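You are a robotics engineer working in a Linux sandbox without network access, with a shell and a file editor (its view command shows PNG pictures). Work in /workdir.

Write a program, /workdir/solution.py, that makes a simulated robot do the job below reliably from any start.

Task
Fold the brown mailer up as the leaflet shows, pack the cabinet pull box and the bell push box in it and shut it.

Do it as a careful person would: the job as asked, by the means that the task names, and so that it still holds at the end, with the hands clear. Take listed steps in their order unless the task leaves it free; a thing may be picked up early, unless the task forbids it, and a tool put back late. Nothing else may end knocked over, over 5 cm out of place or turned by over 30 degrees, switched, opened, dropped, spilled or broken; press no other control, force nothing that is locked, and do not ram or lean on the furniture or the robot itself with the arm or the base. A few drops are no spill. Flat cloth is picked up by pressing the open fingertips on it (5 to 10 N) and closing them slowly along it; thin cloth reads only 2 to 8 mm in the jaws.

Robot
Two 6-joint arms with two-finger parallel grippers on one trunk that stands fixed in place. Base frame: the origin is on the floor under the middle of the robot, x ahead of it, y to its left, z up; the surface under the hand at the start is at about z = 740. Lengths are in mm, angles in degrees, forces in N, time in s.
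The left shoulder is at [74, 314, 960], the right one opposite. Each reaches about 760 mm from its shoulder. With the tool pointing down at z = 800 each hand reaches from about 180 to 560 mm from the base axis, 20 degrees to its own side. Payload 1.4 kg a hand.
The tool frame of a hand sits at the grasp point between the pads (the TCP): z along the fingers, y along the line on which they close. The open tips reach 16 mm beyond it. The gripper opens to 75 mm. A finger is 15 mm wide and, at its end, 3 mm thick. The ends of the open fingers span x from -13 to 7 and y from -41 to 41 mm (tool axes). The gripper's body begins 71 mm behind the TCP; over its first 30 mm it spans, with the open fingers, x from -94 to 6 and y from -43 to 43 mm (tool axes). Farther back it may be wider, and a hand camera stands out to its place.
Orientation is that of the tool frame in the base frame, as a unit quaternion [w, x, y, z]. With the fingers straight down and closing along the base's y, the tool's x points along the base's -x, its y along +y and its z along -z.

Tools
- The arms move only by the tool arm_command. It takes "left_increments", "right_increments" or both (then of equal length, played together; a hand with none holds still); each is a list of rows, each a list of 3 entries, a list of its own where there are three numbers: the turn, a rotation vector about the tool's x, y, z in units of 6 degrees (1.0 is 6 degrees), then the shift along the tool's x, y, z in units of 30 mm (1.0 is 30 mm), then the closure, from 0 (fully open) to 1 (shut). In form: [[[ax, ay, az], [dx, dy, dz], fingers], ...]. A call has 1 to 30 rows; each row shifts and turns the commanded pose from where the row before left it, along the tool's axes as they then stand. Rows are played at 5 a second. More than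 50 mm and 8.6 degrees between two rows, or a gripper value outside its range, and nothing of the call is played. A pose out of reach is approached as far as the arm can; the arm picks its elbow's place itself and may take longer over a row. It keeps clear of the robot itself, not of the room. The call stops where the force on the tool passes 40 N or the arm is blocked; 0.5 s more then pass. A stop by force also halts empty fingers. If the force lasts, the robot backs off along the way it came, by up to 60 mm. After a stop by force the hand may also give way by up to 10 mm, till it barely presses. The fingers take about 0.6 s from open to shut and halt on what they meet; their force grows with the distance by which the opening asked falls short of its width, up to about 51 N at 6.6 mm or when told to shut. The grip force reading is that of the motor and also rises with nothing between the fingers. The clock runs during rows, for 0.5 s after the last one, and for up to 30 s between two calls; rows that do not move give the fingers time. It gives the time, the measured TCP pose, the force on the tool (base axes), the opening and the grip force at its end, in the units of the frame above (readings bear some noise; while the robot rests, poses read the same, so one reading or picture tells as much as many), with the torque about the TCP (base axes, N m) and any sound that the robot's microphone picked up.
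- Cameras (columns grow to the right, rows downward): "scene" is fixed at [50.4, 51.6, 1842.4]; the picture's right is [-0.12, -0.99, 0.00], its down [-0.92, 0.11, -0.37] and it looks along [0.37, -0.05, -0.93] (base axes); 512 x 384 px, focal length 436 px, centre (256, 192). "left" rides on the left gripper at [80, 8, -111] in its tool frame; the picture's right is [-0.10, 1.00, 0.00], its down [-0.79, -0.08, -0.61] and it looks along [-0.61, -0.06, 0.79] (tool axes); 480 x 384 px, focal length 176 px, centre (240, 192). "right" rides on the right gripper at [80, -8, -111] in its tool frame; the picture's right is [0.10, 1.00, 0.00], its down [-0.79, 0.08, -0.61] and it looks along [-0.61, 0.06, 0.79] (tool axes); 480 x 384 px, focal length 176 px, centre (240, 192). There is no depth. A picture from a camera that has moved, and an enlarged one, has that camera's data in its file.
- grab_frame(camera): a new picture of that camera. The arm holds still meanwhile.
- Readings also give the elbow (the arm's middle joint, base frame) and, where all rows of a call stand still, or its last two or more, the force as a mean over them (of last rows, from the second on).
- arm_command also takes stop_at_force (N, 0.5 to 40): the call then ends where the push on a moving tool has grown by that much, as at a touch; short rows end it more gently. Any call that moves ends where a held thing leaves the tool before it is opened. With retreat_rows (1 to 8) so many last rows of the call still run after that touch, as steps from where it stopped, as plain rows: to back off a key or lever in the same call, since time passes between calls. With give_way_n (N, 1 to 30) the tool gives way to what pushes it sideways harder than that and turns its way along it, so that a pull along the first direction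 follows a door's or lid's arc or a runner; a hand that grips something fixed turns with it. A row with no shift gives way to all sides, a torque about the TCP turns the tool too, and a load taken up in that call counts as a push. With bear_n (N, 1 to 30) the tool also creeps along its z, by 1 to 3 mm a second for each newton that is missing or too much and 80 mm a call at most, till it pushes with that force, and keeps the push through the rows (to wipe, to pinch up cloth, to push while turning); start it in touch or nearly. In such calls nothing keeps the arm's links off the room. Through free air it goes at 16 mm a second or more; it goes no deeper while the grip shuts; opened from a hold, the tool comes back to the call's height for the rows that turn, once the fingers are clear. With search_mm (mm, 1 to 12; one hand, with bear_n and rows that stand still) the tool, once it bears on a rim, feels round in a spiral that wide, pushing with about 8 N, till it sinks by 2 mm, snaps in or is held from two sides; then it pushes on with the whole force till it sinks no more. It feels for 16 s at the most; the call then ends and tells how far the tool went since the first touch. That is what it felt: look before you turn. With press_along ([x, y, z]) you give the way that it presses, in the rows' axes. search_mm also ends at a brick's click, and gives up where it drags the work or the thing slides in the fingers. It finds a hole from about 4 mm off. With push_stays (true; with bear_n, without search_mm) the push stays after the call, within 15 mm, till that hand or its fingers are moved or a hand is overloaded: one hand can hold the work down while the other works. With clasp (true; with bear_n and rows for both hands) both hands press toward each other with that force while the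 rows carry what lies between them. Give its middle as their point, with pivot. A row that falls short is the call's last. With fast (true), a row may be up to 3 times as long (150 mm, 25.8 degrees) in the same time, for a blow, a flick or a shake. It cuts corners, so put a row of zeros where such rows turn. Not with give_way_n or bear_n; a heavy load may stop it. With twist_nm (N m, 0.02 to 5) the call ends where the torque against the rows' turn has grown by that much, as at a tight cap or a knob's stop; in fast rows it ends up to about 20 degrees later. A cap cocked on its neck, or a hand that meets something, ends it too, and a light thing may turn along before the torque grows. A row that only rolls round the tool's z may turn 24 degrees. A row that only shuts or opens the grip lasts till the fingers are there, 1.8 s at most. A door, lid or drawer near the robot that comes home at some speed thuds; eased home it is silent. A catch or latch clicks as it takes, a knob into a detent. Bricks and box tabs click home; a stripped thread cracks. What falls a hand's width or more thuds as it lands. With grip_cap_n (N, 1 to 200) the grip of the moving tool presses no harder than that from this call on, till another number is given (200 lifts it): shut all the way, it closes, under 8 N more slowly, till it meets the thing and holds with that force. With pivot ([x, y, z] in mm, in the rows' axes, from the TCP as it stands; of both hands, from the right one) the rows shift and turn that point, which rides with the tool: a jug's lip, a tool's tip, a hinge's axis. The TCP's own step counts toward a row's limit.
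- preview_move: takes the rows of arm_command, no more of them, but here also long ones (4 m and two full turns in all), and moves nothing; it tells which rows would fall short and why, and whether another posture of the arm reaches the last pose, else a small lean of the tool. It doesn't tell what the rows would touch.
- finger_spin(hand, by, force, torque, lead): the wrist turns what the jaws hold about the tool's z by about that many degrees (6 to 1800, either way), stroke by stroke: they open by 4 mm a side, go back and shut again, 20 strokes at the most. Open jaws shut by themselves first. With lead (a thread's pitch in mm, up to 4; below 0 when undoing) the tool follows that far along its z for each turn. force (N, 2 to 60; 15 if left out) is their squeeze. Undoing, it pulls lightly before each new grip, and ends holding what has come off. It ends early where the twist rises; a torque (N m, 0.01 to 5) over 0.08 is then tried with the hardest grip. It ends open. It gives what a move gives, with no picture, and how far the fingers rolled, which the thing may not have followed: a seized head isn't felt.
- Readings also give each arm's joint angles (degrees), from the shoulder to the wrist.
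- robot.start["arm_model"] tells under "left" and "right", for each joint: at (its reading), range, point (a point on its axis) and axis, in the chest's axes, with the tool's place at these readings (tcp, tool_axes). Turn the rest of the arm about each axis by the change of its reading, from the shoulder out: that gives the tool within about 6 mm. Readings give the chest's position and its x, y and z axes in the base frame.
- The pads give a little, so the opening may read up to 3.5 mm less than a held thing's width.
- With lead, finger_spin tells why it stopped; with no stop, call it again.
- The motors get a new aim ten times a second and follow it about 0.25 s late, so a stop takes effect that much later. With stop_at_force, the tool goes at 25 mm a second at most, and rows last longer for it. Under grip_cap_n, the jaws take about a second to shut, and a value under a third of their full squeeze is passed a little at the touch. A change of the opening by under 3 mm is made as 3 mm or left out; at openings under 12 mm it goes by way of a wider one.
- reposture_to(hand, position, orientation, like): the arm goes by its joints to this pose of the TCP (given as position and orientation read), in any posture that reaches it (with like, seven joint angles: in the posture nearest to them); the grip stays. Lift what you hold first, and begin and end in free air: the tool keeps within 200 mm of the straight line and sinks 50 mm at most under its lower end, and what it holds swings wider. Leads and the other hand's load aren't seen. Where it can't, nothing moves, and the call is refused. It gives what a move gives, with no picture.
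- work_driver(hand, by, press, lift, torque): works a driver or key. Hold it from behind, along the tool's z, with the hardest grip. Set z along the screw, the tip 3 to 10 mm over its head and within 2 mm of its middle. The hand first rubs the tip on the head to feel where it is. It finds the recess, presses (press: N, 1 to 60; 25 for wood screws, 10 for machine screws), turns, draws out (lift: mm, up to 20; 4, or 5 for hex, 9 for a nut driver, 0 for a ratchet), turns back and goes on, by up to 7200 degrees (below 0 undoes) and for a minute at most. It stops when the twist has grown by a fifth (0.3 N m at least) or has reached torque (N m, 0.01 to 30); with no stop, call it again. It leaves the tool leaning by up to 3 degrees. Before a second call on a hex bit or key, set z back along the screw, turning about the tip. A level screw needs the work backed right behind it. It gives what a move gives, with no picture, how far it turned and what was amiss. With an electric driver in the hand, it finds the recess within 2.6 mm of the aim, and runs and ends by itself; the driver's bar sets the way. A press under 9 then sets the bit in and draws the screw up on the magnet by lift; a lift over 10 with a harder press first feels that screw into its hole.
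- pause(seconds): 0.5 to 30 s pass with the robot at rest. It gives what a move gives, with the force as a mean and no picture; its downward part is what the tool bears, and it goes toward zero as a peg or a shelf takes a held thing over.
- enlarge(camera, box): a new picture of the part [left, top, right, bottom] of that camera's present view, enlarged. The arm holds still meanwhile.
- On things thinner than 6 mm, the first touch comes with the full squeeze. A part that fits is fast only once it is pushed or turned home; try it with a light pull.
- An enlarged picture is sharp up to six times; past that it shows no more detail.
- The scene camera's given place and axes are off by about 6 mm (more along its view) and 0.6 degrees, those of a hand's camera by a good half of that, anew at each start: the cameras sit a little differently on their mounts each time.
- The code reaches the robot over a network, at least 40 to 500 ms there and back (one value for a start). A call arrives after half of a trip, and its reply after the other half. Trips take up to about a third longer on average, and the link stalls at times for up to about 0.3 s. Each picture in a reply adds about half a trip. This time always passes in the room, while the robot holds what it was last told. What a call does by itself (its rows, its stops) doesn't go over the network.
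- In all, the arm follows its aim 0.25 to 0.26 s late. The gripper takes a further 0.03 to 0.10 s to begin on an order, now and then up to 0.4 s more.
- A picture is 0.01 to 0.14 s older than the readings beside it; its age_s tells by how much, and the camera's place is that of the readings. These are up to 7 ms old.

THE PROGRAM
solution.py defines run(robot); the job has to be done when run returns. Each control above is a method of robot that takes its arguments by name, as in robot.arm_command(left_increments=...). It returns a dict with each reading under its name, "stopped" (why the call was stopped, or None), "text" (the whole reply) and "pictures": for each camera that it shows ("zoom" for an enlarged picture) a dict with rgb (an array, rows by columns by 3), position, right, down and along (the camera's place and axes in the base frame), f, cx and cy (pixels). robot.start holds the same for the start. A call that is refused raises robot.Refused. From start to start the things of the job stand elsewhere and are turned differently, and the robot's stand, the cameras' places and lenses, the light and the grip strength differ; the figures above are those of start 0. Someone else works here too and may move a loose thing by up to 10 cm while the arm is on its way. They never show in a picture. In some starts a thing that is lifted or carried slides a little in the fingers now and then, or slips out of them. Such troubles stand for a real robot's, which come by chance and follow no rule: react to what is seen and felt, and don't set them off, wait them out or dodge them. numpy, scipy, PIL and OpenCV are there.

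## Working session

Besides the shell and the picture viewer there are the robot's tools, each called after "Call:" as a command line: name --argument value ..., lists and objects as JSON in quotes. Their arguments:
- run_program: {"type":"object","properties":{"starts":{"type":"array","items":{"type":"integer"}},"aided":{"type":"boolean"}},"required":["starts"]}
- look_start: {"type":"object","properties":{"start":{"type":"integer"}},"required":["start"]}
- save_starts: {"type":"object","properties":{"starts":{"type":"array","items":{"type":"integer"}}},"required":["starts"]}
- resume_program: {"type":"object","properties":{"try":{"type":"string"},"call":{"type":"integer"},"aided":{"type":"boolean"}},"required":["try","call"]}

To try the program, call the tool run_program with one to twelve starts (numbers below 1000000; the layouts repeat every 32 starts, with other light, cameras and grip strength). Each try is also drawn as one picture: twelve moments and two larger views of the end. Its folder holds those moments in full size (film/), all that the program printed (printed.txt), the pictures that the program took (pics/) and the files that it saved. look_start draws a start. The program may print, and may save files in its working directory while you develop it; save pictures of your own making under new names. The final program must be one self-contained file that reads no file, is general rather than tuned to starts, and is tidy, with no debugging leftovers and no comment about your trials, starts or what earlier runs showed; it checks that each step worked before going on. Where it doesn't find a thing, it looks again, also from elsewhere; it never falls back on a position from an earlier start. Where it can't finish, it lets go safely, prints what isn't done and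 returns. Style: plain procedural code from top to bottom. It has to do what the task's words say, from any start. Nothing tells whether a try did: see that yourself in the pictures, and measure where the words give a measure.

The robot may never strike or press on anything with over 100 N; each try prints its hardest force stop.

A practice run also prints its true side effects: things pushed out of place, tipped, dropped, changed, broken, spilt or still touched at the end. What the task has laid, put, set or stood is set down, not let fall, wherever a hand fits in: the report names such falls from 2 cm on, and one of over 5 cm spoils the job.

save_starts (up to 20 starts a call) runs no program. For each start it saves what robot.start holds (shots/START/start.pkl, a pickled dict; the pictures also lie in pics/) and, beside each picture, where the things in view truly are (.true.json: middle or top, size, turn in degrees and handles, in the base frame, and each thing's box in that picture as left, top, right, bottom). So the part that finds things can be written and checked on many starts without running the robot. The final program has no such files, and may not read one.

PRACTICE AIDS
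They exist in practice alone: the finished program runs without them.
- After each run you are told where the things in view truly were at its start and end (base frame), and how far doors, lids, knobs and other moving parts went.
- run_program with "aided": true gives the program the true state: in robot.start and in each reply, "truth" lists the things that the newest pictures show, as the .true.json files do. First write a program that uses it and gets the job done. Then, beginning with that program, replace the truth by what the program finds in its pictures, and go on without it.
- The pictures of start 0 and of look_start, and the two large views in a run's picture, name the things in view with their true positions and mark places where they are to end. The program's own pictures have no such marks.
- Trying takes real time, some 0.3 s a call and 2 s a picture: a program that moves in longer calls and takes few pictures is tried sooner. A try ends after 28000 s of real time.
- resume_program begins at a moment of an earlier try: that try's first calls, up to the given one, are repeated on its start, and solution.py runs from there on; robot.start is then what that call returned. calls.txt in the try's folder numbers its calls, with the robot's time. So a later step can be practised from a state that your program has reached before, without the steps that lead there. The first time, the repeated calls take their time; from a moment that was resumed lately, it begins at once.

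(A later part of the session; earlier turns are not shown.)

View /workdir/pics/leaf.png

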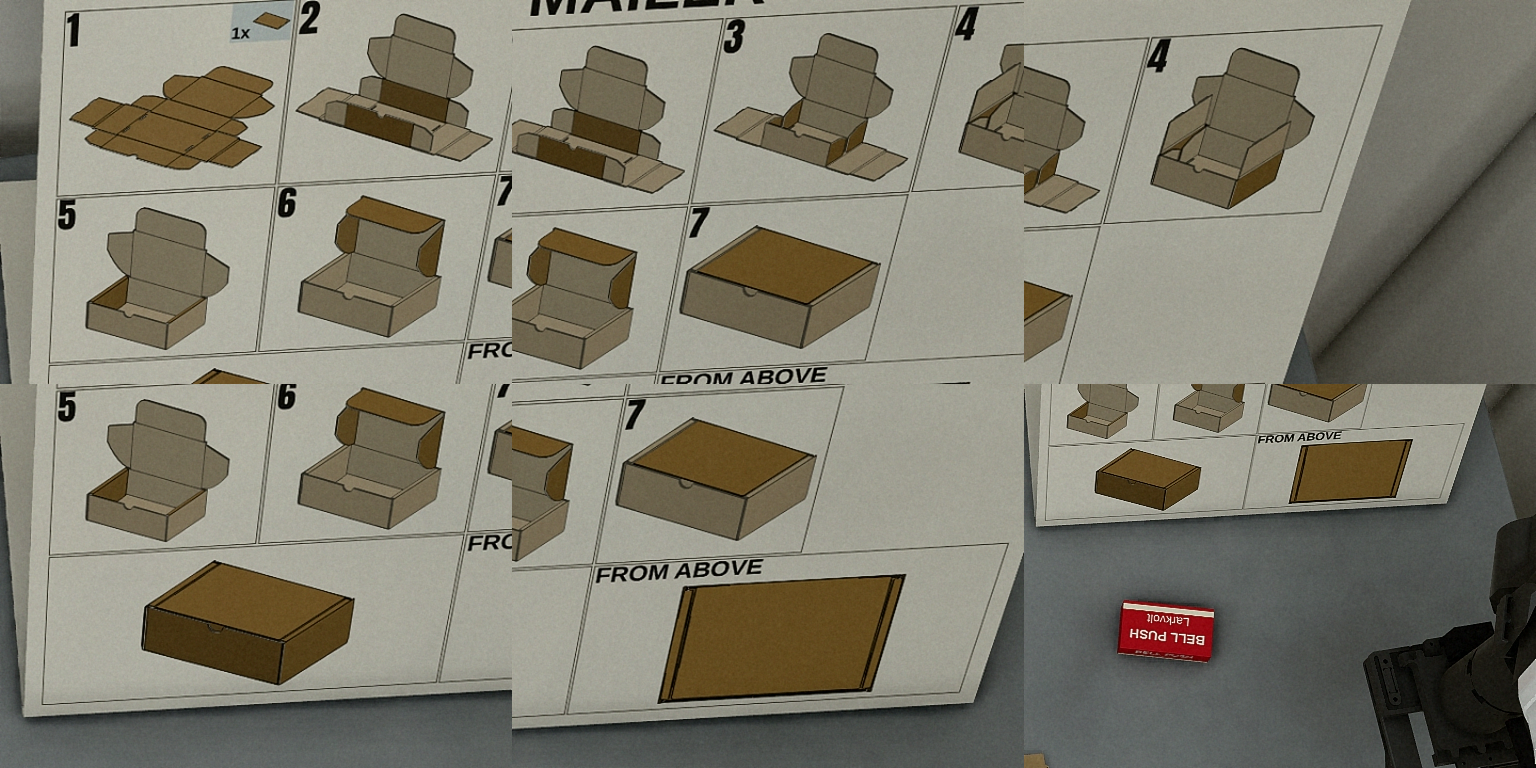

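View /workdir/pics/blank.png

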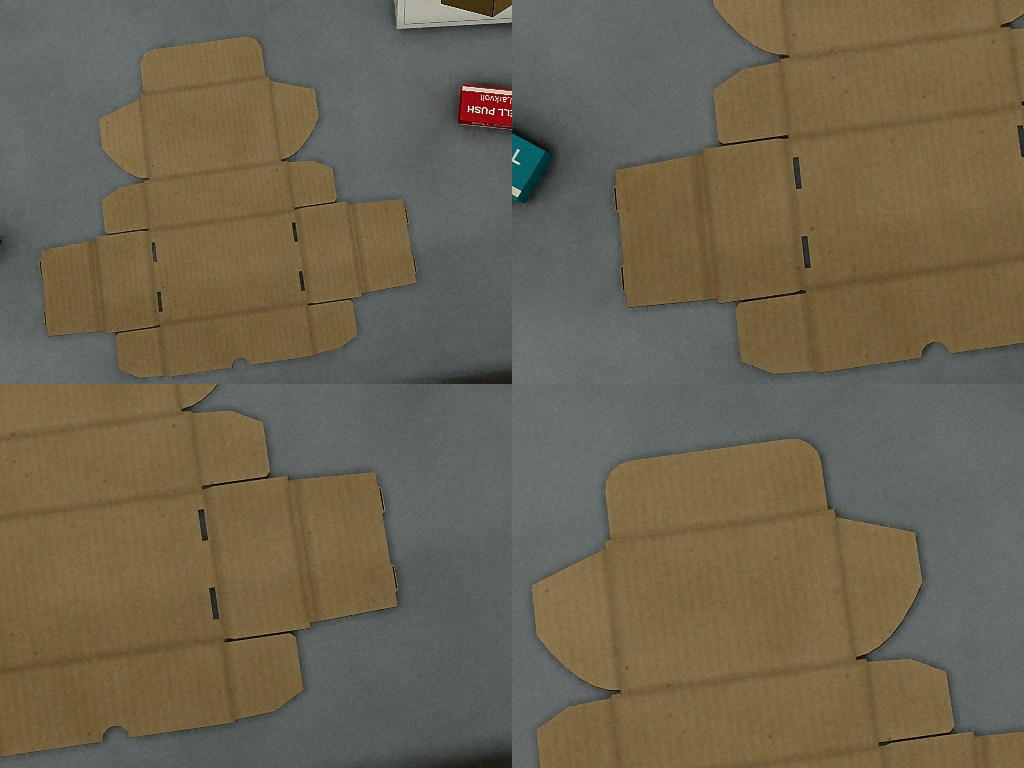

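```bash
cd /workdir && cat > tab.py <<'EOF'
import json,glob,pickle,numpy as np
from collections import defaultdict
acc=defaultdict(list)
for i in range(32):
    T={}
    for f in glob.glob(f'shots/{i}/pics/*.true.json'):
        for t in json.load(open(f))['things']: T[t['name']]=t
    s=pickle.load(open(f'shots/{i}/start.pkl','rb'))
    m=T['brown mailer']
    def g(n): 
        t=T.get(n); return (t['centre'][:2],t['yaw'],t['size']) if t else None
    print(i,m['centre'],m['yaw'],m['size'],g('cabinet pull box'),g('bell push box'),g('leaflet'), s['pictures']['scene']['position'],s['pictures']['scene']['f'])
    a=np.radians(m['yaw']);R=np.array([[np.cos(a),-np.sin(a),0],[np.sin(a),np.cos(a),0],[0,0,1]])
    for n,t in T.items():
        if 'pivot' in t:
            acc[n].append(np.r_[R.T@(np.array(t['pivot'])-m['centre']),R.T@(np.array(t['centre'])-m['centre']),R.T@t['axis'],R.T@(np.array(t['handles'][0])-m['centre']) if 'handles' in t else [0,0,0],t['shut_open']])
        if n=='brown mailer inside': acc[n].append(np.r_[R.T@(np.array(t['top'])-m['centre']),t['size']])
        if 'mailer' not in n and n not in('cabinet pull box','bell push box','leaflet'): print('    ',n,t.get('centre'),t.get('size'))
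np.set_printoptions(precision=1,suppress=True,linewidth=200)
for n in sorted(acc): print(n,len(acc[n]),np.mean(acc[n],0),np.std(acc[n],0).max().round(1))
EOF
python3 tab.py; python3 -c "import mujoco" ; python3 -c "
import importlib.metadata as m
print(sorted((d.metadata['Name'],d.version) for d in m.distributions()))"; which gcc g++ cc clang
```

```text
0 [414.0, 109.0, 741.0] -119.0 [196.0, 123.0, 3.0] ([642.0, 400.0], 165.0, [140.0, 45.0, 21.0]) ([364.0, -210.0], 153.0, [90.0, 50.0, 20.0]) None [  50.4   51.6 1842.4] 436.2
1 [374.0, -66.0, 741.0] -78.0 [196.0, 123.0, 3.0] ([661.0, 276.0], -17.0, [140.0, 45.0, 21.0]) ([390.0, -476.0], -97.0, [90.0, 50.0, 20.0]) None [ 202.8 -264.6 1807.9] 422.4
2 [279.0, 56.0, 741.0] -102.0 [196.0, 123.0, 3.0] ([412.0, 451.0], -149.0, [140.0, 45.0, 21.0]) ([397.0, -181.0], -169.0, [90.0, 50.0, 20.0]) None [ 158.9  148.1 1891.9] 397.6
3 [417.0, 80.0, 741.0] -58.0 [196.0, 123.0, 3.0] ([350.0, 449.0], -138.0, [140.0, 45.0, 21.0]) ([419.0, -242.0], -81.0, [90.0, 50.0, 20.0]) None [ 176.9  -37.2 1839.4] 420.3
4 [332.0, -99.0, 741.0] -89.0 [196.0, 123.0, 3.0] ([639.0, 203.0], -76.0, [140.0, 45.0, 21.0]) ([473.0, -376.0], -58.0, [90.0, 50.0, 20.0]) None [ 212.5   59.8 1869.5] 439.7
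5 [477.0, 99.0, 741.0] 164.0 [196.0, 123.0, 3.0] ([671.0, 368.0], 0.0, [140.0, 45.0, 21.0]) ([343.0, -254.0], 126.0, [90.0, 50.0, 20.0]) None [ 202.4  226.7 1812.7] 421.3
6 [477.0, 23.0, 741.0] 144.0 [196.0, 123.0, 3.0] ([504.0, 332.0], -94.0, [140.0, 45.0, 21.0]) ([514.0, -380.0], 79.0, [90.0, 50.0, 20.0]) None [ -58.    57.6 2218. ] 527.5
7 [287.0, 52.0, 741.0] -92.0 [196.0, 123.0, 3.0] ([403.0, 385.0], -64.0, [140.0, 45.0, 21.0]) ([436.0, -218.0], 31.0, [90.0, 50.0, 20.0]) None [ -36.5 -381.8 2199.6] 527.5
8 [364.0, 196.0, 741.0] -88.0 [196.0, 123.0, 3.0] ([446.0, 479.0], -66.0, [140.0, 45.0, 21.0]) ([307.0, -234.0], -23.0, [90.0, 50.0, 20.0]) None [-170.7 -477.4 1932.1] 527.5
9 [371.0, 84.0, 741.0] 179.0 [196.0, 123.0, 3.0] ([496.0, 420.0], 106.0, [140.0, 45.0, 21.0]) ([451.0, -295.0], 76.0, [90.0, 50.0, 20.0]) None [  62.1  154.5 1871.3] 508.7
10 [368.0, -38.0, 741.0] 137.0 [196.0, 123.0, 3.0] ([583.0, 377.0], -25.0, [140.0, 45.0, 21.0]) ([424.0, -368.0], -161.0, [90.0, 50.0, 20.0]) None [  52.3 -778.5 1671.8] 470.1
11 [369.0, 14.0, 741.0] -94.0 [196.0, 123.0, 3.0] ([390.0, 347.0], -19.0, [140.0, 45.0, 21.0]) ([494.0, -270.0], 17.0, [90.0, 50.0, 20.0]) None [ -92.5 -198.6 2151.9] 527.5
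12 [552.0, 121.0, 741.0] 91.0 [196.0, 123.0, 3.0] ([443.0, 459.0], 90.0, [140.0, 45.0, 21.0]) ([337.0, -103.0], -112.0, [90.0, 50.0, 20.0]) ([719.0, -298.0], -97.0, [420.0, 193.0, 265.0]) [  45.3  102.8 1871.8] 441.1
13 [284.0, 79.0, 741.0] -105.0 [196.0, 123.0, 3.0] ([535.0, 366.0], -61.0, [140.0, 45.0, 21.0]) ([544.0, -178.0], -37.0, [90.0, 50.0, 20.0]) None [ 128.4 -168.5 1825.3] 448.3
14 [277.0, -24.0, 741.0] -106.0 [196.0, 123.0, 3.0] ([480.0, 256.0], -47.0, [140.0, 45.0, 21.0]) ([433.0, -315.0], 84.0, [90.0, 50.0, 20.0]) None [ 113.5 -698.2 1639.8] 440.8
15 [367.0, 112.0, 741.0] -91.0 [196.0, 123.0, 3.0] ([473.0, 466.0], -127.0, [140.0, 45.0, 21.0]) ([520.0, -268.0], 74.0, [90.0, 50.0, 20.0]) ([726.0, -380.0], -96.0, [420.0, 193.0, 265.0]) [ 168.5   28.7 1939. ] 392.6
16 [273.0, 1.0, 741.0] -114.0 [196.0, 123.0, 3.0] ([494.0, 274.0], 155.0, [140.0, 45.0, 21.0]) ([292.0, -315.0], 58.0, [90.0, 50.0, 20.0]) None [-110.4 -359.7 2207.6] 527.5
17 [384.0, -94.0, 741.0] 102.0 [196.0, 123.0, 3.0] ([329.0, 207.0], 31.0, [140.0, 45.0, 21.0]) ([370.0, -428.0], -163.0, [90.0, 50.0, 20.0]) None [ 148.8   -5.9 1836.9] 399.3
18 [363.0, 86.0, 741.0] -100.0 [196.0, 123.0, 3.0] ([467.0, 447.0], -131.0, [140.0, 45.0, 21.0]) ([505.0, -353.0], 88.0, [90.0, 50.0, 20.0]) None [ 6.0000e-01 -2.3700e+01  2.1753e+03] 527.5
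19 [317.0, -51.0, 741.0] 28.0 [196.0, 123.0, 3.0] ([490.0, 279.0], 149.0, [140.0, 45.0, 21.0]) ([450.0, -348.0], 76.0, [90.0, 50.0, 20.0]) ([662.0, -449.0], -73.0, [420.0, 193.0, 265.0]) [  11.9   -4.5 1474.7] 198.0
20 [417.0, -41.0, 741.0] -74.0 [196.0, 123.0, 3.0] ([576.0, 367.0], -140.0, [140.0, 45.0, 21.0]) ([427.0, -357.0], 77.0, [90.0, 50.0, 20.0]) None [ 235.5 -817.5 1579.8] 368.2
21 [288.0, 41.0, 741.0] -126.0 [196.0, 123.0, 3.0] ([473.0, 355.0], 151.0, [140.0, 45.0, 21.0]) ([286.0, -301.0], -39.0, [90.0, 50.0, 20.0]) None [  59.2  403.1 2186.6] 527.5
22 [437.0, -9.0, 741.0] -48.0 [196.0, 123.0, 3.0] ([297.0, 267.0], -173.0, [140.0, 45.0, 21.0]) ([401.0, -363.0], 46.0, [90.0, 50.0, 20.0]) None [ -62.3 -373.5 2177.2] 527.5
23 [361.0, 188.0, 741.0] -101.0 [196.0, 123.0, 3.0] ([562.0, 427.0], -75.0, [140.0, 45.0, 21.0]) ([397.0, -279.0], -157.0, [90.0, 50.0, 20.0]) ([656.0, -279.0], -96.0, [420.0, 193.0, 265.0]) [ 102.2  -25.9 1851. ] 419.4
24 [335.0, -30.0, 741.0] -83.0 [196.0, 123.0, 3.0] ([525.0, 218.0], -19.0, [140.0, 45.0, 21.0]) ([513.0, -238.0], 66.0, [90.0, 50.0, 20.0]) None [ -51.4  864.3 1260.4] 527.5
25 [339.0, 65.0, 741.0] -80.0 [196.0, 123.0, 3.0] ([558.0, 447.0], 70.0, [140.0, 45.0, 21.0]) ([427.0, -230.0], -174.0, [90.0, 50.0, 20.0]) None [  27.1 -302.5 2236.9] 527.5
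26 [377.0, 66.0, 741.0] -62.0 [196.0, 123.0, 3.0] ([465.0, 366.0], 50.0, [140.0, 45.0, 21.0]) ([315.0, -433.0], -126.0, [90.0, 50.0, 20.0]) None [ 152.4 -164.9 1909.7] 307.3
27 [400.0, 18.0, 741.0] -85.0 [196.0, 123.0, 3.0] ([483.0, 303.0], 154.0, [140.0, 45.0, 21.0]) ([556.0, -218.0], -144.0, [90.0, 50.0, 20.0]) ([755.0, -404.0], -91.0, [420.0, 193.0, 265.0]) [ 146.7  216.7 1897.9] 382.3
28 [336.0, -106.0, 741.0] -53.0 [196.0, 123.0, 3.0] ([296.0, 257.0], 60.0, [140.0, 45.0, 21.0]) ([461.0, -389.0], -6.0, [90.0, 50.0, 20.0]) None [  18.3 -400.6 2100.2] 527.5
29 [492.0, 73.0, 741.0] 94.0 [196.0, 123.0, 3.0] ([418.0, 351.0], 30.0, [140.0, 45.0, 21.0]) ([342.0, -195.0], -144.0, [90.0, 50.0, 20.0]) None [  66.5  354.1 2123.3] 442.5
30 [391.0, 297.0, 741.0] -161.0 [196.0, 123.0, 3.0] ([277.0, 515.0], -12.0, [140.0, 45.0, 21.0]) ([386.0, -259.0], 37.0, [90.0, 50.0, 20.0]) None [ 163.7 -596.5 1712.4] 429.3
31 [382.0, 57.0, 741.0] -92.0 [196.0, 123.0, 3.0] ([458.0, 506.0], -18.0, [140.0, 45.0, 21.0]) ([420.0, -311.0], 102.0, [90.0, 50.0, 20.0]) ([645.0, -328.0], -77.0, [420.0, 193.0, 265.0]) [  20.3   15.3 1483. ] 237.2
brown mailer back wall 24 [ 0.1 61.5  0.   0.1 95.3  0.   1.  -0.   0.   0.   0.   0.  90.   0. ] 0.6
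brown mailer front wall 20 [ -0.2 -61.5   0.   -0.1 -94.7   0.   -1.    0.    0.    0.    0.    0.   90.    0. ] 0.5
brown mailer inside 32 [ -0.1   4.    2.  152.   96. ] 0.4
brown mailer left back ear 25 [ -94.9   95.8    0.  -122.4   93.8    0.     0.     1.     0.  -144.2   89.8    0.    90.     0. ] 0.7
brown mailer left front ear 19 [ -94.8  -95.6    0.  -122.4  -93.7    0.     0.     1.     0.  -144.4  -89.6    0.    90.     0. ] 0.7
brown mailer left inner wall 24 [-172.1   -0.1    0.  -205.1    0.     0.    -0.     1.     0.  -230.4   -0.     0.    90.     0. ] 1.2
brown mailer left lid wing 15 [ -86.7  186.8    0.  -111.7  189.     0.     0.     1.     0.  -136.6  201.7    0.    90.     0. ] 1.0
brown mailer left outer wall 28 [ -98.2   -0.     0.  -132.    -0.     0.     0.     1.     0.     0.     0.     0.    90.     0. ] 0.8
brown mailer left wall top 26 [-165.3   -0.1    0.  -168.9    0.     0.     0.     1.     0.     0.     0.     0.    90.     0. ] 1.0
brown mailer lid 15 [  0.1 128.4   0.    0.2 188.4   0.    1.   -0.    0.    0.    0.    0.   90.    0. ] 0.8
brown mailer right back ear 23 [ 94.9  95.6   0.  122.5  93.5   0.   -0.   -1.    0.  144.4  89.6   0.   90.    0. ] 0.8
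brown mailer right front ear 22 [ 94.8 -95.7   0.  122.6 -93.7   0.   -0.   -1.    0.  144.4 -89.7   0.   90.    0. ] 0.8
brown mailer right inner wall 26 [172.   -0.    0.  205.1  -0.1   0.   -0.   -1.    0.  230.4  -0.1   0.   90.    0. ] 1.0
brown mailer right lid wing 14 [ 87.5 186.6   0.  112.3 188.8   0.   -0.   -1.    0.  137.3 201.3   0.   90.    0. ] 0.9
brown mailer right outer wall 27 [ 98.3   0.    0.  132.   -0.    0.   -0.   -1.    0.    0.    0.    0.   90.    0. ] 0.7
brown mailer right wall top 25 [165.3  -0.1   0.  168.9  -0.1   0.   -0.   -1.    0.    0.    0.    0.   90.    0. ] 0.9
brown mailer tuck flap 8 [  0.6 248.    0.    0.5 278.1   0.    1.   -0.    0.    0.7 300.1   0.   90.    0. ] 1.1
[('PyOpenGL', '3.1.10'), ('absl-py', '2.2.2'), ('etils', '1.12.0'), ('fsspec', '2024.12.0'), ('glfw', '2.10.0'), ('importlib_resources', '6.4.4'), ('mujoco', '3.10.0'), ('numpy', '2.3.5'), ('opencv-python-headless', '4.12.0.88'), ('pillow', '12.3.0'), ('scipy', '1.16.1'), ('typing_extensions', '4.15.0'), ('zipp', '3.21.0')]which: no gcc in (/usr/local/sbin:/usr/local/bin:/usr/sbin:/usr/bin:/sbin:/bin)
which: no g++ in (/usr/local/sbin:/usr/local/bin:/usr/sbin:/usr/bin:/sbin:/bin)
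which: no cc in (/usr/local/sbin:/usr/local/bin:/usr/sbin:/usr/bin:/sbin:/bin)
which: no clang in (/usr/local/sbin:/usr/local/bin:/usr/sbin:/usr/bin:/sbin:/bin)
```

```bash
mkdir -p /workdir/dev && cd /workdir
cat > solution.py <<'EOF'
import numpy as np, time
from scipy.spatial.transform import Rotation as Rot
np.set_printoptions(precision=1,suppress=True,linewidth=200)
def show(r,tag):
    print(tag,r['t'],r['right_position'],r['right_orientation'],r['right_ft_force'],r['right_finger_gap'],r['right_joint angles'],r['stopped'],list(r['pictures'].keys()),time.time()-T0)
def run(robot):
    global T0
    T0=time.time()
    show(robot.start,'start')
    Z=[[0,0,0],[0,0,0],0]
    for i in range(3):
        r=robot.arm_command(right_increments=[Z]*2); show(r,'zero')
    print(r['text'])
    for d in ([0,0,1],[0,0,-1],[0,1,0],[0,-1,0],[-1,0,0],[1,0,0]):
        r=robot.arm_command(right_increments=[[[0,0,0],d,0]]*3); show(r,str(d))
        r=robot.arm_command(right_increments=[Z]*2); show(r,'zero')
    for k in range(8):
        r=robot.arm_command(right_increments=[[[0,0,0],[0,1/30*2,0],0]]); show(r,'2mm')
    r=robot.arm_command(right_increments=[[[0,0,0],[0,0,0],1]]*30); show(r,'shut')
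    r=robot.grab_frame(camera='right'); print(r['text'],r.keys())
    r=robot.preview_move(right_increments=[[[0,0,0],[-10,0,0],1]]); print(r)
EOF
```

```text
(no output)
```

Call:
run_program --starts '[15]'

```text
start 15: the program ran to its end; ended at 34 s after 26 calls; force stops 0; side effects: none; picture: runs/005_start15/film.png
truly, at the start (base frame, mm): brown mailer middle [367.0, 112.0, 741.0], turned -91.0 degrees; cabinet pull box middle [473.0, 466.0, 750.0], turned -127.0 degrees; brown mailer inside top [371.0, 112.0, 743.0], turned -91.0 degrees; bell push box middle [520.0, -268.0, 750.0], turned 74.0 degrees; brown mailer left inner wall middle [371.0, 317.0, 741.0], turned to 0.0 degrees (shut 90.0, open 0.0); brown mailer left wall top middle [370.0, 281.0, 741.0], turned to 0.0 degrees (shut 90.0, open 0.0); brown mailer right inner wall middle [363.0, -93.0, 741.0], turned to 0.0 degrees (shut 90.0, open 0.0); brown mailer left front ear middle [276.0, 236.0, 741.0], turned to -0.0 degrees (shut 90.0, open 0.0); brown mailer left outer wall middle [370.0, 244.0, 741.0], turned to 0.0 degrees (shut 90.0, open 0.0); brown mailer right wall top middle [364.0, -57.0, 741.0], turned to 0.0 degrees (shut 90.0, open 0.0); brown mailer left back ear middle [463.0, 232.0, 741.0], turned to 0.0 degrees (shut 90.0, open 0.0); leaflet middle [726.0, -380.0, 873.0], turned -96.0 degrees
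truly, at the end (base frame, mm): brown mailer middle [367.0, 112.0, 741.0], turned -91.0 degrees; cabinet pull box middle [473.0, 466.0, 750.0], turned -127.0 degrees; brown mailer inside top [371.0, 112.0, 743.0], turned -91.0 degrees; bell push box middle [520.0, -268.0, 750.0], turned 74.0 degrees; brown mailer left inner wall middle [371.0, 317.0, 741.0], turned to 0.0 degrees (shut 90.0, open 0.0); brown mailer left wall top middle [370.0, 281.0, 741.0], turned to 0.0 degrees (shut 90.0, open 0.0); brown mailer right inner wall middle [363.0, -93.0, 741.0], turned to 0.0 degrees (shut 90.0, open 0.0); brown mailer left front ear middle [276.0, 236.0, 741.0], turned to -0.0 degrees (shut 90.0, open 0.0); brown mailer left outer wall middle [370.0, 244.0, 741.0], turned to 0.0 degrees (shut 90.0, open 0.0); brown mailer right wall top middle [364.0, -57.0, 741.0], turned to 0.0 degrees (shut 90.0, open 0.0); brown mailer right outer wall middle [365.0, -20.0, 741.0], turned to 0.0 degrees (shut 90.0, open 0.0); leaflet middle [726.0, -380.0, 873.0], turned -96.0 degrees; brown mailer left back ear middle [463.0, 232.0, 741.0], turned to 0.0 degrees (shut 90.0, open 0.0); brown mailer right front ear middle [271.0, -9.0, 741.0], turned to -0.0 degrees (shut 90.0, open 0.0)
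truly, parts that move: brown mailer left inner wall turns from 90 (shut) to 0 (open) degrees: 0 at the start, 0 to 0 on the way, 0 at the end; brown mailer left wall top turns from 90 (shut) to 0 (open) degrees: 0 at the start, 0 to 0 on the way, 0 at the end; brown mailer right inner wall turns from 90 (shut) to 0 (open) degrees: 0 at the start, 0 to 0 on the way, 0 at the end; brown mailer left front ear turns from 90 (shut) to 0 (open) degrees: -0 at the start, -0 to -0 on the way, -0 at the end; brown mailer left outer wall turns from 90 (shut) to 0 (open) degrees: 0 at the start, 0 to 0 on the way, 0 at the end; brown mailer right wall top turns from 90 (shut) to 0 (open) degrees: 0 at the start, 0 to 0 on the way, 0 at the end; brown mailer left back ear turns from 90 (shut) to 0 (open) degrees: 0 at the start, 0 to 0 on the way, 0 at the end; brown mailer right outer wall turns from 90 (shut) to 0 (open) degrees: 0 at the start, 0 to 0 on the way, 0 at the end
2, 0.0, 75.2, 78.6, 90.4, -16.6] None [] 11.569559812545776
zero 15.9 [384.3, -410.9, 974.1] [-0.002, 0.004, 1.0, -0.003] [-7.6, 1.1, -3.6] 75.0 [-16.6, 25.5, 0.0, 74.7, 80.0, 90.4, -16.2] None [] 12.491640567779541
[1, 0, 0] 17.4 [296.7, -404.1, 975.0] [-0.018, 0.011, 1.0, 0.002] [3.2, -0.3, 1.6] 75.0 [-20.3, 7.9, 0.0, 97.7, 76.5, 90.5, -19.1] None [] 13.599433898925781
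zero 18.5 [298.4, -405.4, 973.8] [-0.014, 0.006, 1.0, 0.001] [6.1, -0.8, 3.1] 75.0 [-20.3, 7.8, 0.0, 98.0, 75.7, 90.5, -19.6] None [] 14.659212827682495
2mm 19.5 [298.4, -405.3, 973.7] [-0.014, 0.006, 1.0, 0.001] [5.4, -0.7, 2.1] 75.0 [-20.3, 7.8, 0.0, 98.0, 75.7, 90.5, -19.6] None [] 15.488359928131104
2mm 20.4 [297.7, -404.3, 973.0] [-0.015, 0.005, 1.0, 0.001] [4.7, -2.0, 2.4] 75.0 [-20.1, 7.7, 0.0, 98.3, 75.6, 90.5, -19.6] None [] 16.26041030883789
2mm 21.4 [297.4, -403.3, 972.3] [-0.015, 0.003, 1.0, 0.001] [3.6, -1.4, 1.5] 75.0 [-20.0, 7.6, 0.0, 98.5, 75.6, 90.5, -19.5] None [] 17.010820627212524
2mm 22.5 [297.2, -402.9, 972.8] [-0.014, 0.003, 1.0, 0.001] [3.5, -3.7, 2.4] 75.0 [-19.9, 7.4, 0.0, 98.6, 75.6, 90.5, -19.5] None [] 17.910529613494873
2mm 23.4 [296.5, -400.7, 973.0] [-0.014, 0.003, 1.0, 0.001] [5.1, -2.7, 1.7] 75.0 [-19.6, 7.1, 0.0, 99.0, 75.5, 90.4, -19.3] None [] 18.86936926841736
2mm 24.3 [296.4, -398.9, 972.1] [-0.015, 0.003, 1.0, 0.001] [4.3, -2.2, 2.0] 75.0 [-19.2, 7.0, 0.0, 99.2, 75.4, 90.4, -18.9] None [] 19.638562440872192
2mm 25.2 [296.8, -396.5, 972.4] [-0.015, 0.004, 1.0, 0.001] [4.0, -3.1, 0.9] 75.0 [-18.8, 7.0, 0.0, 99.2, 75.4, 90.4, -18.4] None [] 20.386306524276733
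2mm 26.2 [297.1, -394.4, 972.7] [-0.014, 0.003, 1.0, 0.001] [4.7, -2.0, 0.6] 75.0 [-18.4, 6.7, 0.0, 99.4, 75.4, 90.4, -18.0] None [] 21.22795271873474
shut 33.7 [296.6, -393.8, 972.3] [-0.014, 0.003, 1.0, 0.001] [3.1, -2.0, 0.3] 0.0 [-18.3, 6.6, 0.0, 99.7, 75.2, 90.4, -18.0] None [] 26.456571340560913
taken dict_keys(['stopped', 'text', 'taken', 'pictures'])
{'stopped': None, 'text': 'right hand would fall short: row 1 (row 1: joint 4 at its end (1 is at the shoulder); short by 157.0 mm and 0.0 degrees; no clear posture reaches the last pose from here; it does with the tool turned by [0.0, -30.0, 0.0] degrees about the base axes)', 'right hand would fall short': 'row 1 (row 1: joint 4 at its end (1 is at the shoulder); short by 157.0 mm and 0.0 degrees; no clear posture reaches the last pose from here; it does with the tool turned by [0.0, -30.0, 0.0] degrees about the base axes)', 'pictures': {}}
```

```bash
cd /workdir; cat $(ls -d runs/* | tail -1)/printed.txt | cut -c1-260; ls $(ls -d runs/* | tail -1)/pics
```

```text
start 0.0 [296.5, -408.0, 974.1] [-0.007, 0.005, 1.0, -0.002] [1.0, -0.2, -0.4] 75.0 [-20.9, 6.8, 0.0, 98.8, 75.0, 90.5, -20.3] None ['scene', 'right', 'left'] 1.0967254638671875e-05
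zero 1.1 [296.6, -407.9, 974.1] [-0.007, 0.004, 1.0, -0.002] [-0.3, -0.3, 0.4] 75.0 [-20.8, 6.8, 0.0, 98.8, 75.0, 90.5, -20.3] None [] 0.793494701385498
zero 2.2 [296.6, -407.9, 974.1] [-0.007, 0.004, 1.0, -0.002] [0.4, 0.4, -0.6] 75.0 [-20.8, 6.8, 0.0, 98.8, 75.0, 90.5, -20.3] None [] 1.6176767349243164
zero 3.4 [296.6, -407.9, 974.1] [-0.007, 0.004, 1.0, -0.002] [0.8, 0.4, -0.9] 75.0 [-20.8, 6.8, 0.0, 98.8, 75.0, 90.5, -20.3] None [] 2.4380764961242676
t: 3.4
left_position: [263.7, 586.5, 952.3]
left_orientation: [0.003, -0.005, 1.0, 0.005]
left_ft_force: [-0.5, 0.1, -0.4]
left_mean force: [-0.05, -0.03, 0.18]
left_wrist_torque: [-0.02, 0.03, 0.02]
left_finger_gap: 75.0
left_finger_force: 0.0
left_joint angles: [-49.1, 23.2, 0.0, 82.7, 73.3, 90.2, -48.5]
left_elbow: [140.9, 394.1, 1202.9]
right_position: [296.6, -407.9, 974.1]
right_orientation: [-0.007, 0.004, 1.0, -0.002]
right_ft_force: [0.8, 0.4, -0.9]
right_mean force: [0.13, 0.11, -0.01]
right_wrist_torque: [-0.02, -0.02, 0.0]
right_finger_gap: 75.0
right_finger_force: 0.1
right_joint angles: [-20.8, 6.8, 0.0, 98.8, 75.0, 90.5, -20.3]
right_elbow: [108.0, -318.1, 1221.9]
right joints allow a turn about the tool's z of: [150.0, -100.0]
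chest position: [-0.1, -0.0, 960.2]
chest axes: [[1.0, 0.0, 0.0], [0.0, 1.0, 0.0], [0.0, 0.0, 1.0]]
[0, 0, 1] 4.8 [289.6, -405.9, 891.8] [-0.017, 0.004, 1.0, 0.002] [-0.4, -0.2, 1.0] 75.0 [-20.9, 9.9, 0.0, 114.7, 57.3, 90.5, -20.4] None [] 3.435396909713745
zero 6.0 [297.1, -408.7, 889.9] [0.0, 0.004, 1.0, -0.004] [0.5, 0.2, 2.1] 75.0 [-20.9, 9.9, 0.0, 114.8, 55.2, 90.5, -20.4] None [] 4.271350145339966
[0, 0, -1] 7.4 [298.7, -408.9, 966.4] [-0.007, 0.005, 1.0, -0.002] [0.1, -0.5, -2.5] 75.0 [-20.9, 7.5, 0.0, 99.9, 73.4, 90.5, -20.3] None [] 5.610121965408325
zero 8.5 [294.8, -407.3, 967.8] [-0.016, 0.004, 1.0, 0.002] [-0.5, 1.5, -1.8] 75.0 [-20.9, 7.5, 0.0, 99.7, 74.5, 90.5, -20.3] None [] 6.413453817367554
[0, 1, 0] 9.8 [301.4, -321.6, 972.1] [-0.009, -0.011, 1.0, -0.001] [4.6, -1.2, 1.2] 75.0 [-4.0, 3.9, 0.0, 102.5, 74.5, 90.2, -5.3] None [] 7.426808595657349
zero 11.0 [301.0, -318.9, 972.2] [-0.008, 0.002, 1.0, -0.001] [3.9, -2.1, 1.0] 75.0 [-3.8, 3.8, 0.0, 102.6, 74.5, 90.2, -3.5] None [] 8.31694507598877
[0, -1, 0] 12.3 [294.4, -403.3, 973.7] [-0.004, 0.02, 1.0, -0.002] [-5.7, 1.8, -2.2] 75.0 [-20.4, 5.9, 0.0, 100.0, 74.6, 90.5, -18.1] None [] 9.549687385559082
zero 13.5 [295.0, -405.7, 974.3] [-0.004, 0.007, 1.0, -0.004] [-4.1, 3.2, -2.8] 75.0 [-20.6, 6.0, 0.0, 99.7, 74.6, 90.5, -19.8] None [] 10.397819995880127
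[-1, 0, 0] 14.8 [388.0, -412.5, 972.4] [0.007, 0.0, 1.0, -0.006] [-4.6, 0.7, -3.3] 75.0 [-16.7, 25.2, 0.0, 75.2, 78.6, 90.4, -16.6] None [] 11.569559812545776
zero 15.9 [384.3, -410.9, 974.1] [-0.002, 0.004, 1.0, -0.003] [-7.6, 1.1, -3.6] 75.0 [-16.6, 25.5, 0.0, 74.7, 80.0, 90.4, -16.2] None [] 12.491640567779541
[1, 0, 0] 17.4 [296.7, -404.1, 975.0] [-0.018, 0.011, 1.0, 0.002] [3.2, -0.3, 1.6] 75.0 [-20.3, 7.9, 0.0, 97.7, 76.5, 90.5, -19.1] None [] 13.599433898925781
zero 18.5 [298.4, -405.4, 973.8] [-0.014, 0.006, 1.0, 0.001] [6.1, -0.8, 3.1] 75.0 [-20.3, 7.8, 0.0, 98.0, 75.7, 90.5, -19.6] None [] 14.659212827682495
2mm 19.5 [298.4, -405.3, 973.7] [-0.014, 0.006, 1.0, 0.001] [5.4, -0.7, 2.1] 75.0 [-20.3, 7.8, 0.0, 98.0, 75.7, 90.5, -19.6] None [] 15.488359928131104
2mm 20.4 [297.7, -404.3, 973.0] [-0.015, 0.005, 1.0, 0.001] [4.7, -2.0, 2.4] 75.0 [-20.1, 7.7, 0.0, 98.3, 75.6, 90.5, -19.6] None [] 16.26041030883789
2mm 21.4 [297.4, -403.3, 972.3] [-0.015, 0.003, 1.0, 0.001] [3.6, -1.4, 1.5] 75.0 [-20.0, 7.6, 0.0, 98.5, 75.6, 90.5, -19.5] None [] 17.010820627212524
2mm 22.5 [297.2, -402.9, 972.8] [-0.014, 0.003, 1.0, 0.001] [3.5, -3.7, 2.4] 75.0 [-19.9, 7.4, 0.0, 98.6, 75.6, 90.5, -19.5] None [] 17.910529613494873
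2mm 23.4 [296.5, -400.7, 973.0] [-0.014, 0.003, 1.0, 0.001] [5.1, -2.7, 1.7] 75.0 [-19.6, 7.1, 0.0, 99.0, 75.5, 90.4, -19.3] None [] 18.86936926841736
2mm 24.3 [296.4, -398.9, 972.1] [-0.015, 0.003, 1.0, 0.001] [4.3, -2.2, 2.0] 75.0 [-19.2, 7.0, 0.0, 99.2, 75.4, 90.4, -18.9] None [] 19.638562440872192
2mm 25.2 [296.8, -396.5, 972.4] [-0.015, 0.004, 1.0, 0.001] [4.0, -3.1, 0.9] 75.0 [-18.8, 7.0, 0.0, 99.2, 75.4, 90.4, -18.4] None [] 20.386306524276733
2mm 26.2 [297.1, -394.4, 972.7] [-0.014, 0.003, 1.0, 0.001] [4.7, -2.0, 0.6] 75.0 [-18.4, 6.7, 0.0, 99.4, 75.4, 90.4, -18.0] None [] 21.22795271873474
shut 33.7 [296.6, -393.8, 972.3] [-0.014, 0.003, 1.0, 0.001] [3.1, -2.0, 0.3] 0.0 [-18.3, 6.6, 0.0, 99.7, 75.2, 90.4, -18.0] None [] 26.456571340560913
taken dict_keys(['stopped', 'text', 'taken', 'pictures'])
{'stopped': None, 'text': 'right hand would fall short: row 1 (row 1: joint 4 at its end (1 is at the shoulder); short by 157.0 mm and 0.0 degrees; no clear posture reaches the last pose from here; it does with the tool turned by [0.0, -30.0, 0.0] degrees abou
000_left.json
000_left.png
000_right.json
000_right.png
000_scene.json
000_scene.png
030_right.json
030_right.png
```

```bash
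cd /workdir && cat > dev/motion.py <<'EOF'
import numpy as np
import cv2
from scipy.spatial.transform import Rotation as Rot

np.set_printoptions(precision=1, suppress=True, linewidth=200)
HANDS = ('left', 'right')
class S:
    robot = None; last = None; cmd = {}; grip = {}

def unit(v):
    v = np.asarray(v, float); return v / np.linalg.norm(v)
def pose(R, p):
    T = np.eye(4); T[:3, :3] = R; T[:3, 3] = p; return T
def inv(T):
    return pose(T[:3, :3].T, -T[:3, :3].T @ T[:3, 3])
def rot(axis, deg):
    return Rot.from_rotvec(unit(axis) * np.radians(deg)).as_matrix()
def axes(z, x=None, y=None):
    z = unit(z)
    if x is not None:
        y = unit(np.cross(z, x))
    x = unit(np.cross(y, z))
    return np.column_stack([x, np.cross(z, x), z])
def read(h, r=None):
    r = r or S.last
    w, x, y, z = r[h + '_orientation']
    return pose(Rot.from_quat([x, y, z, w]).as_matrix(), r[h + '_position'])
def begin(robot):
    S.robot = robot; S.last = robot.start
    for h in HANDS:
        S.cmd[h] = read(h); S.grip[h] = 0.0 if robot.start[h+'_finger_gap']>30 else 1.0
def between(A, B, s):
    rv = Rot.from_matrix(A[:3, :3].T @ B[:3, :3]).as_rotvec()
    return pose(A[:3, :3] @ Rot.from_rotvec(rv * s).as_matrix(), A[:3, 3] + s * (B[:3, 3] - A[:3, 3]))
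def apart(A, B):
    return np.linalg.norm(B[:3, 3] - A[:3, 3]), np.degrees(Rot.from_matrix(A[:3, :3].T @ B[:3, :3]).magnitude())
def row(A, B, g):
    D = inv(A) @ B
    return [list(map(float, np.degrees(Rot.from_matrix(D[:3, :3]).as_rotvec()) / 6)), list(map(float, D[:3, 3] / 30)), float(g)]
def move(step=40, turn=8, grip=None, rest=0, opts=None, **paths):
    """paths: hand -> pose or list of poses (equal length)."""
    paths = {h: ([p] if isinstance(p, np.ndarray) else list(p)) for h, p in paths.items()}
    if grip is not None:
        for h in paths: S.grip[h] = grip[h] if isinstance(grip, dict) else grip
    n = len(next(iter(paths.values())))
    rows = {h: [] for h in paths}
    for i in range(n):
        k = 1
        for h in paths:
            d, a = apart(S.cmd[h], paths[h][i]); k = max(k, int(np.ceil(d / step)), int(np.ceil(a / turn)))
        for h in paths:
            A = S.cmd[h]; prev = A
            for j in range(1, k + 1):
                P = between(A, paths[h][i], j / k); rows[h].append(row(prev, P, S.grip[h])); prev = P
            S.cmd[h] = prev
    for h in paths: rows[h] += [[[0, 0, 0], [0, 0, 0], float(S.grip[h])]] * rest
    m = len(next(iter(rows.values())))
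    for i in range(0, m, 30):
        S.last = S.robot.arm_command(**{h + '_increments': rows[h][i:i + 30] for h in rows}, **(opts or {}))
        if S.last['stopped']:
            print('STOPPED', S.last['stopped'])
            for h in paths: S.cmd[h] = read(h)
            break
    return S.last
def show(h, tag=''):
    T = read(h); C = S.cmd[h]
    print(f"{tag} t={S.last['t']} {h} p={T[:3,3]} p-cmd={T[:3,3]-C[:3,3]} rot={np.degrees(Rot.from_matrix(T[:3,:3]@C[:3,:3].T).as_rotvec())} F={S.last[h+'_ft_force']} gap={S.last[h+'_finger_gap']} q={S.last[h+'_joint angles']}")
EOF
cat > dev/e1.py <<'EOF'
import pickle
def run(robot):
    begin(robot)
    log=[]
    def snap(cam,box=None):
        r=robot.enlarge(camera=cam,box=box) if box else robot.grab_frame(camera=cam)
        p=r['pictures']['zoom' if box else cam]
        log.append(dict(cam=cam,box=box,pic=p,state={k:v for k,v in S.last.items() if k!='pictures'},truth=r.get('truth')))
    # side views of the right gripper with the left camera
    down=axes([0,0,-1],x=[-1,0,0])
    move(right=pose(down,[330,-80,900]),left=pose(rot([1,0,0],-35)@rot([0,0,1],-90)@down,[330,200,880]),rest=2)
    show('right');show('left')
    snap('left');snap('right');snap('scene')
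    move(right=pose(rot([0,0,1],90)@down,[330,-30,900]),rest=2)
    show('right');snap('left');snap('right')
    move(right=S.cmd['right'],grip=1,rest=4)
    snap('left');snap('right'); snap('right',[180,140,300,236])
    pickle.dump(log,open('log.pkl','wb'))
EOF
cat dev/motion.py dev/e1.py > solution.py
```

```text
(no output)
```

Call:
run_program --starts '[15]' --aided true

```text
start 15: the program ran to its end; ended at 13 s after 11 calls; force stops 0; side effects: none; picture: runs/006_start15/film.png
truly, at the start (base frame, mm): brown mailer middle [367.0, 112.0, 741.0], turned -91.0 degrees; cabinet pull box middle [473.0, 466.0, 750.0], turned -127.0 degrees; brown mailer inside top [371.0, 112.0, 743.0], turned -91.0 degrees; bell push box middle [520.0, -268.0, 750.0], turned 74.0 degrees; brown mailer left inner wall middle [371.0, 317.0, 741.0], turned to 0.0 degrees (shut 90.0, open 0.0); brown mailer left wall top middle [370.0, 281.0, 741.0], turned to 0.0 degrees (shut 90.0, open 0.0); brown mailer right inner wall middle [363.0, -93.0, 741.0], turned to 0.0 degrees (shut 90.0, open 0.0); brown mailer left front ear middle [276.0, 236.0, 741.0], turned to -0.0 degrees (shut 90.0, open 0.0); brown mailer left outer wall middle [370.0, 244.0, 741.0], turned to 0.0 degrees (shut 90.0, open 0.0); brown mailer right wall top middle [364.0, -57.0, 741.0], turned to 0.0 degrees (shut 90.0, open 0.0); brown mailer left back ear middle [463.0, 232.0, 741.0], turned to 0.0 degrees (shut 90.0, open 0.0); leaflet middle [726.0, -380.0, 873.0], turned -96.0 degrees
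truly, at the end (base frame, mm): brown mailer middle [367.0, 112.0, 741.0], turned -91.0 degrees; cabinet pull box middle [473.0, 466.0, 750.0], turned -127.0 degrees; brown mailer inside top [371.0, 112.0, 743.0], turned -91.0 degrees; bell push box middle [520.0, -268.0, 750.0], turned 74.0 degrees; brown mailer left outer wall middle [370.0, 244.0, 741.0], turned to 0.0 degrees (shut 90.0, open 0.0); brown mailer left front ear middle [276.0, 236.0, 741.0], turned to -0.0 degrees (shut 90.0, open 0.0); brown mailer right outer wall middle [365.0, -20.0, 741.0], turned to 0.0 degrees (shut 90.0, open 0.0); brown mailer right wall top middle [364.0, -57.0, 741.0], turned to 0.0 degrees (shut 90.0, open 0.0); brown mailer right inner wall middle [363.0, -93.0, 741.0], turned to 0.0 degrees (shut 90.0, open 0.0); brown mailer right front ear middle [271.0, -9.0, 741.0], turned to -0.0 degrees (shut 90.0, open 0.0); brown mailer front wall middle [273.0, 113.0, 741.0], turned to 0.0 degrees (shut 90.0, open 0.0); brown mailer left inner wall middle [371.0, 317.0, 741.0], turned to 0.0 degrees (shut 90.0, open 0.0); brown mailer left back ear middle [463.0, 232.0, 741.0], turned to 0.0 degrees (shut 90.0, open 0.0); brown mailer right back ear middle [459.0, -13.0, 741.0], turned to 0.0 degrees (shut 90.0, open 0.0); brown mailer back wall middle [462.0, 110.0, 741.0], turned to -0.0 degrees (shut 90.0, open 0.0); brown mailer left lid wing middle [558.0, 220.0, 741.0], turned to 0.0 degrees (shut 90.0, open 0.0)
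truly, parts that move: brown mailer left inner wall turns from 90 (shut) to 0 (open) degrees: 0 at the start, 0 to 0 on the way, 0 at the end; brown mailer left wall top turns from 90 (shut) to 0 (open) degrees: 0 at the start, 0 to 0 on the way, 0 at the end; brown mailer right inner wall turns from 90 (shut) to 0 (open) degrees: 0 at the start, 0 to 0 on the way, 0 at the end; brown mailer left front ear turns from 90 (shut) to 0 (open) degrees: -0 at the start, -0 to -0 on the way, -0 at the end; brown mailer left outer wall turns from 90 (shut) to 0 (open) degrees: 0 at the start, 0 to 0 on the way, 0 at the end; brown mailer right wall top turns from 90 (shut) to 0 (open) degrees: 0 at the start, 0 to 0 on the way, 0 at the end; brown mailer left back ear turns from 90 (shut) to 0 (open) degrees: 0 at the start, 0 to 0 on the way, 0 at the end; brown mailer right outer wall turns from 90 (shut) to 0 (open) degrees: 0 at the start, 0 to 0 on the way, 0 at the end
 t=3.5 right p=[326.7 -83.5 903.2] p-cmd=[-3.3 -3.5  3.2] rot=[0.3 0.3 0.3] F=[-4.8, -3.6, -1.2] gap=75.0 q=[34.7, 25.4, 0.0, 91.0, 63.7, 89.5, 34.4]
 t=3.5 left p=[331.7 204.4 883.9] p-cmd=[1.7 4.4 3.9] rot=[ 0.7 -0.2  1.2] F=[0.2, 1.8, 1.5] gap=75.0 q=[8.0, 3.2, 0.0, 124.9, 45.4, 56.2, -78.9]
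 t=8.1 right p=[328.7 -31.8 903.1] p-cmd=[-1.3 -1.8  3.1] rot=[ 0.8 -0.2 -1.5] F=[-4.5, -6.4, -1.7] gap=75.0 q=[49.0, 32.2, 0.0, 80.5, 66.7, 89.6, -39.7]
```

```bash
cd /workdir; cat > sheet.py <<'EOF'
import sys,glob,numpy as np,cv2
# usage: sheet.py run|last cols [scale] [ids or a:b]
d=sorted(glob.glob('/workdir/runs/*'))[-1] if sys.argv[1]=='last' else sorted(glob.glob(f'/workdir/runs/{sys.argv[1]}*'))[-1]
c=int(sys.argv[2]); sc=float(sys.argv[3]) if len(sys.argv)>3 else 1
fs=[f for f in sorted(glob.glob(d+'/pics/*.png'),key=lambda f:int(f.split('/')[-1].split('_')[0])) if '/000_' not in f]
sel=sys.argv[4:]
if sel and sel[0].isalpha():
    fs=[f for f in fs if sel[0] in f.split('/')[-1]]; sel=sel[1:]
if sel:
    if ':' in sel[0]: fs=eval('fs['+sel[0]+']')
    else: fs=[f for f in fs if str(int(f.split('/')[-1].split('_')[0])) in sel]
ims=[]
for f in fs:
    im=cv2.imread(f); t=np.zeros((384,512,3),np.uint8); t[:im.shape[0],:im.shape[1]]=im[:384,:512]
    t=cv2.resize(t,None,fx=sc,fy=sc,interpolation=cv2.INTER_AREA)
    cv2.putText(t,f.split('/')[-1][:-4],(2,14),0,0.5,(0,255,255),1); ims.append(t)
while len(ims)%c: ims.append(ims[0]*0)
cv2.imwrite('/workdir/pics/s.png',np.vstack([np.hstack(ims[i:i+c]) for i in range(0,len(ims),c)]))
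print(d,len(fs))
EOF
python3 sheet.py last 3; ls $(ls -d runs/* | tail -1)
```

```text
/workdir/runs/006_start15 8
calls.txt
film
film.png
log.pkl
pics
printed.txt
solution.py
```

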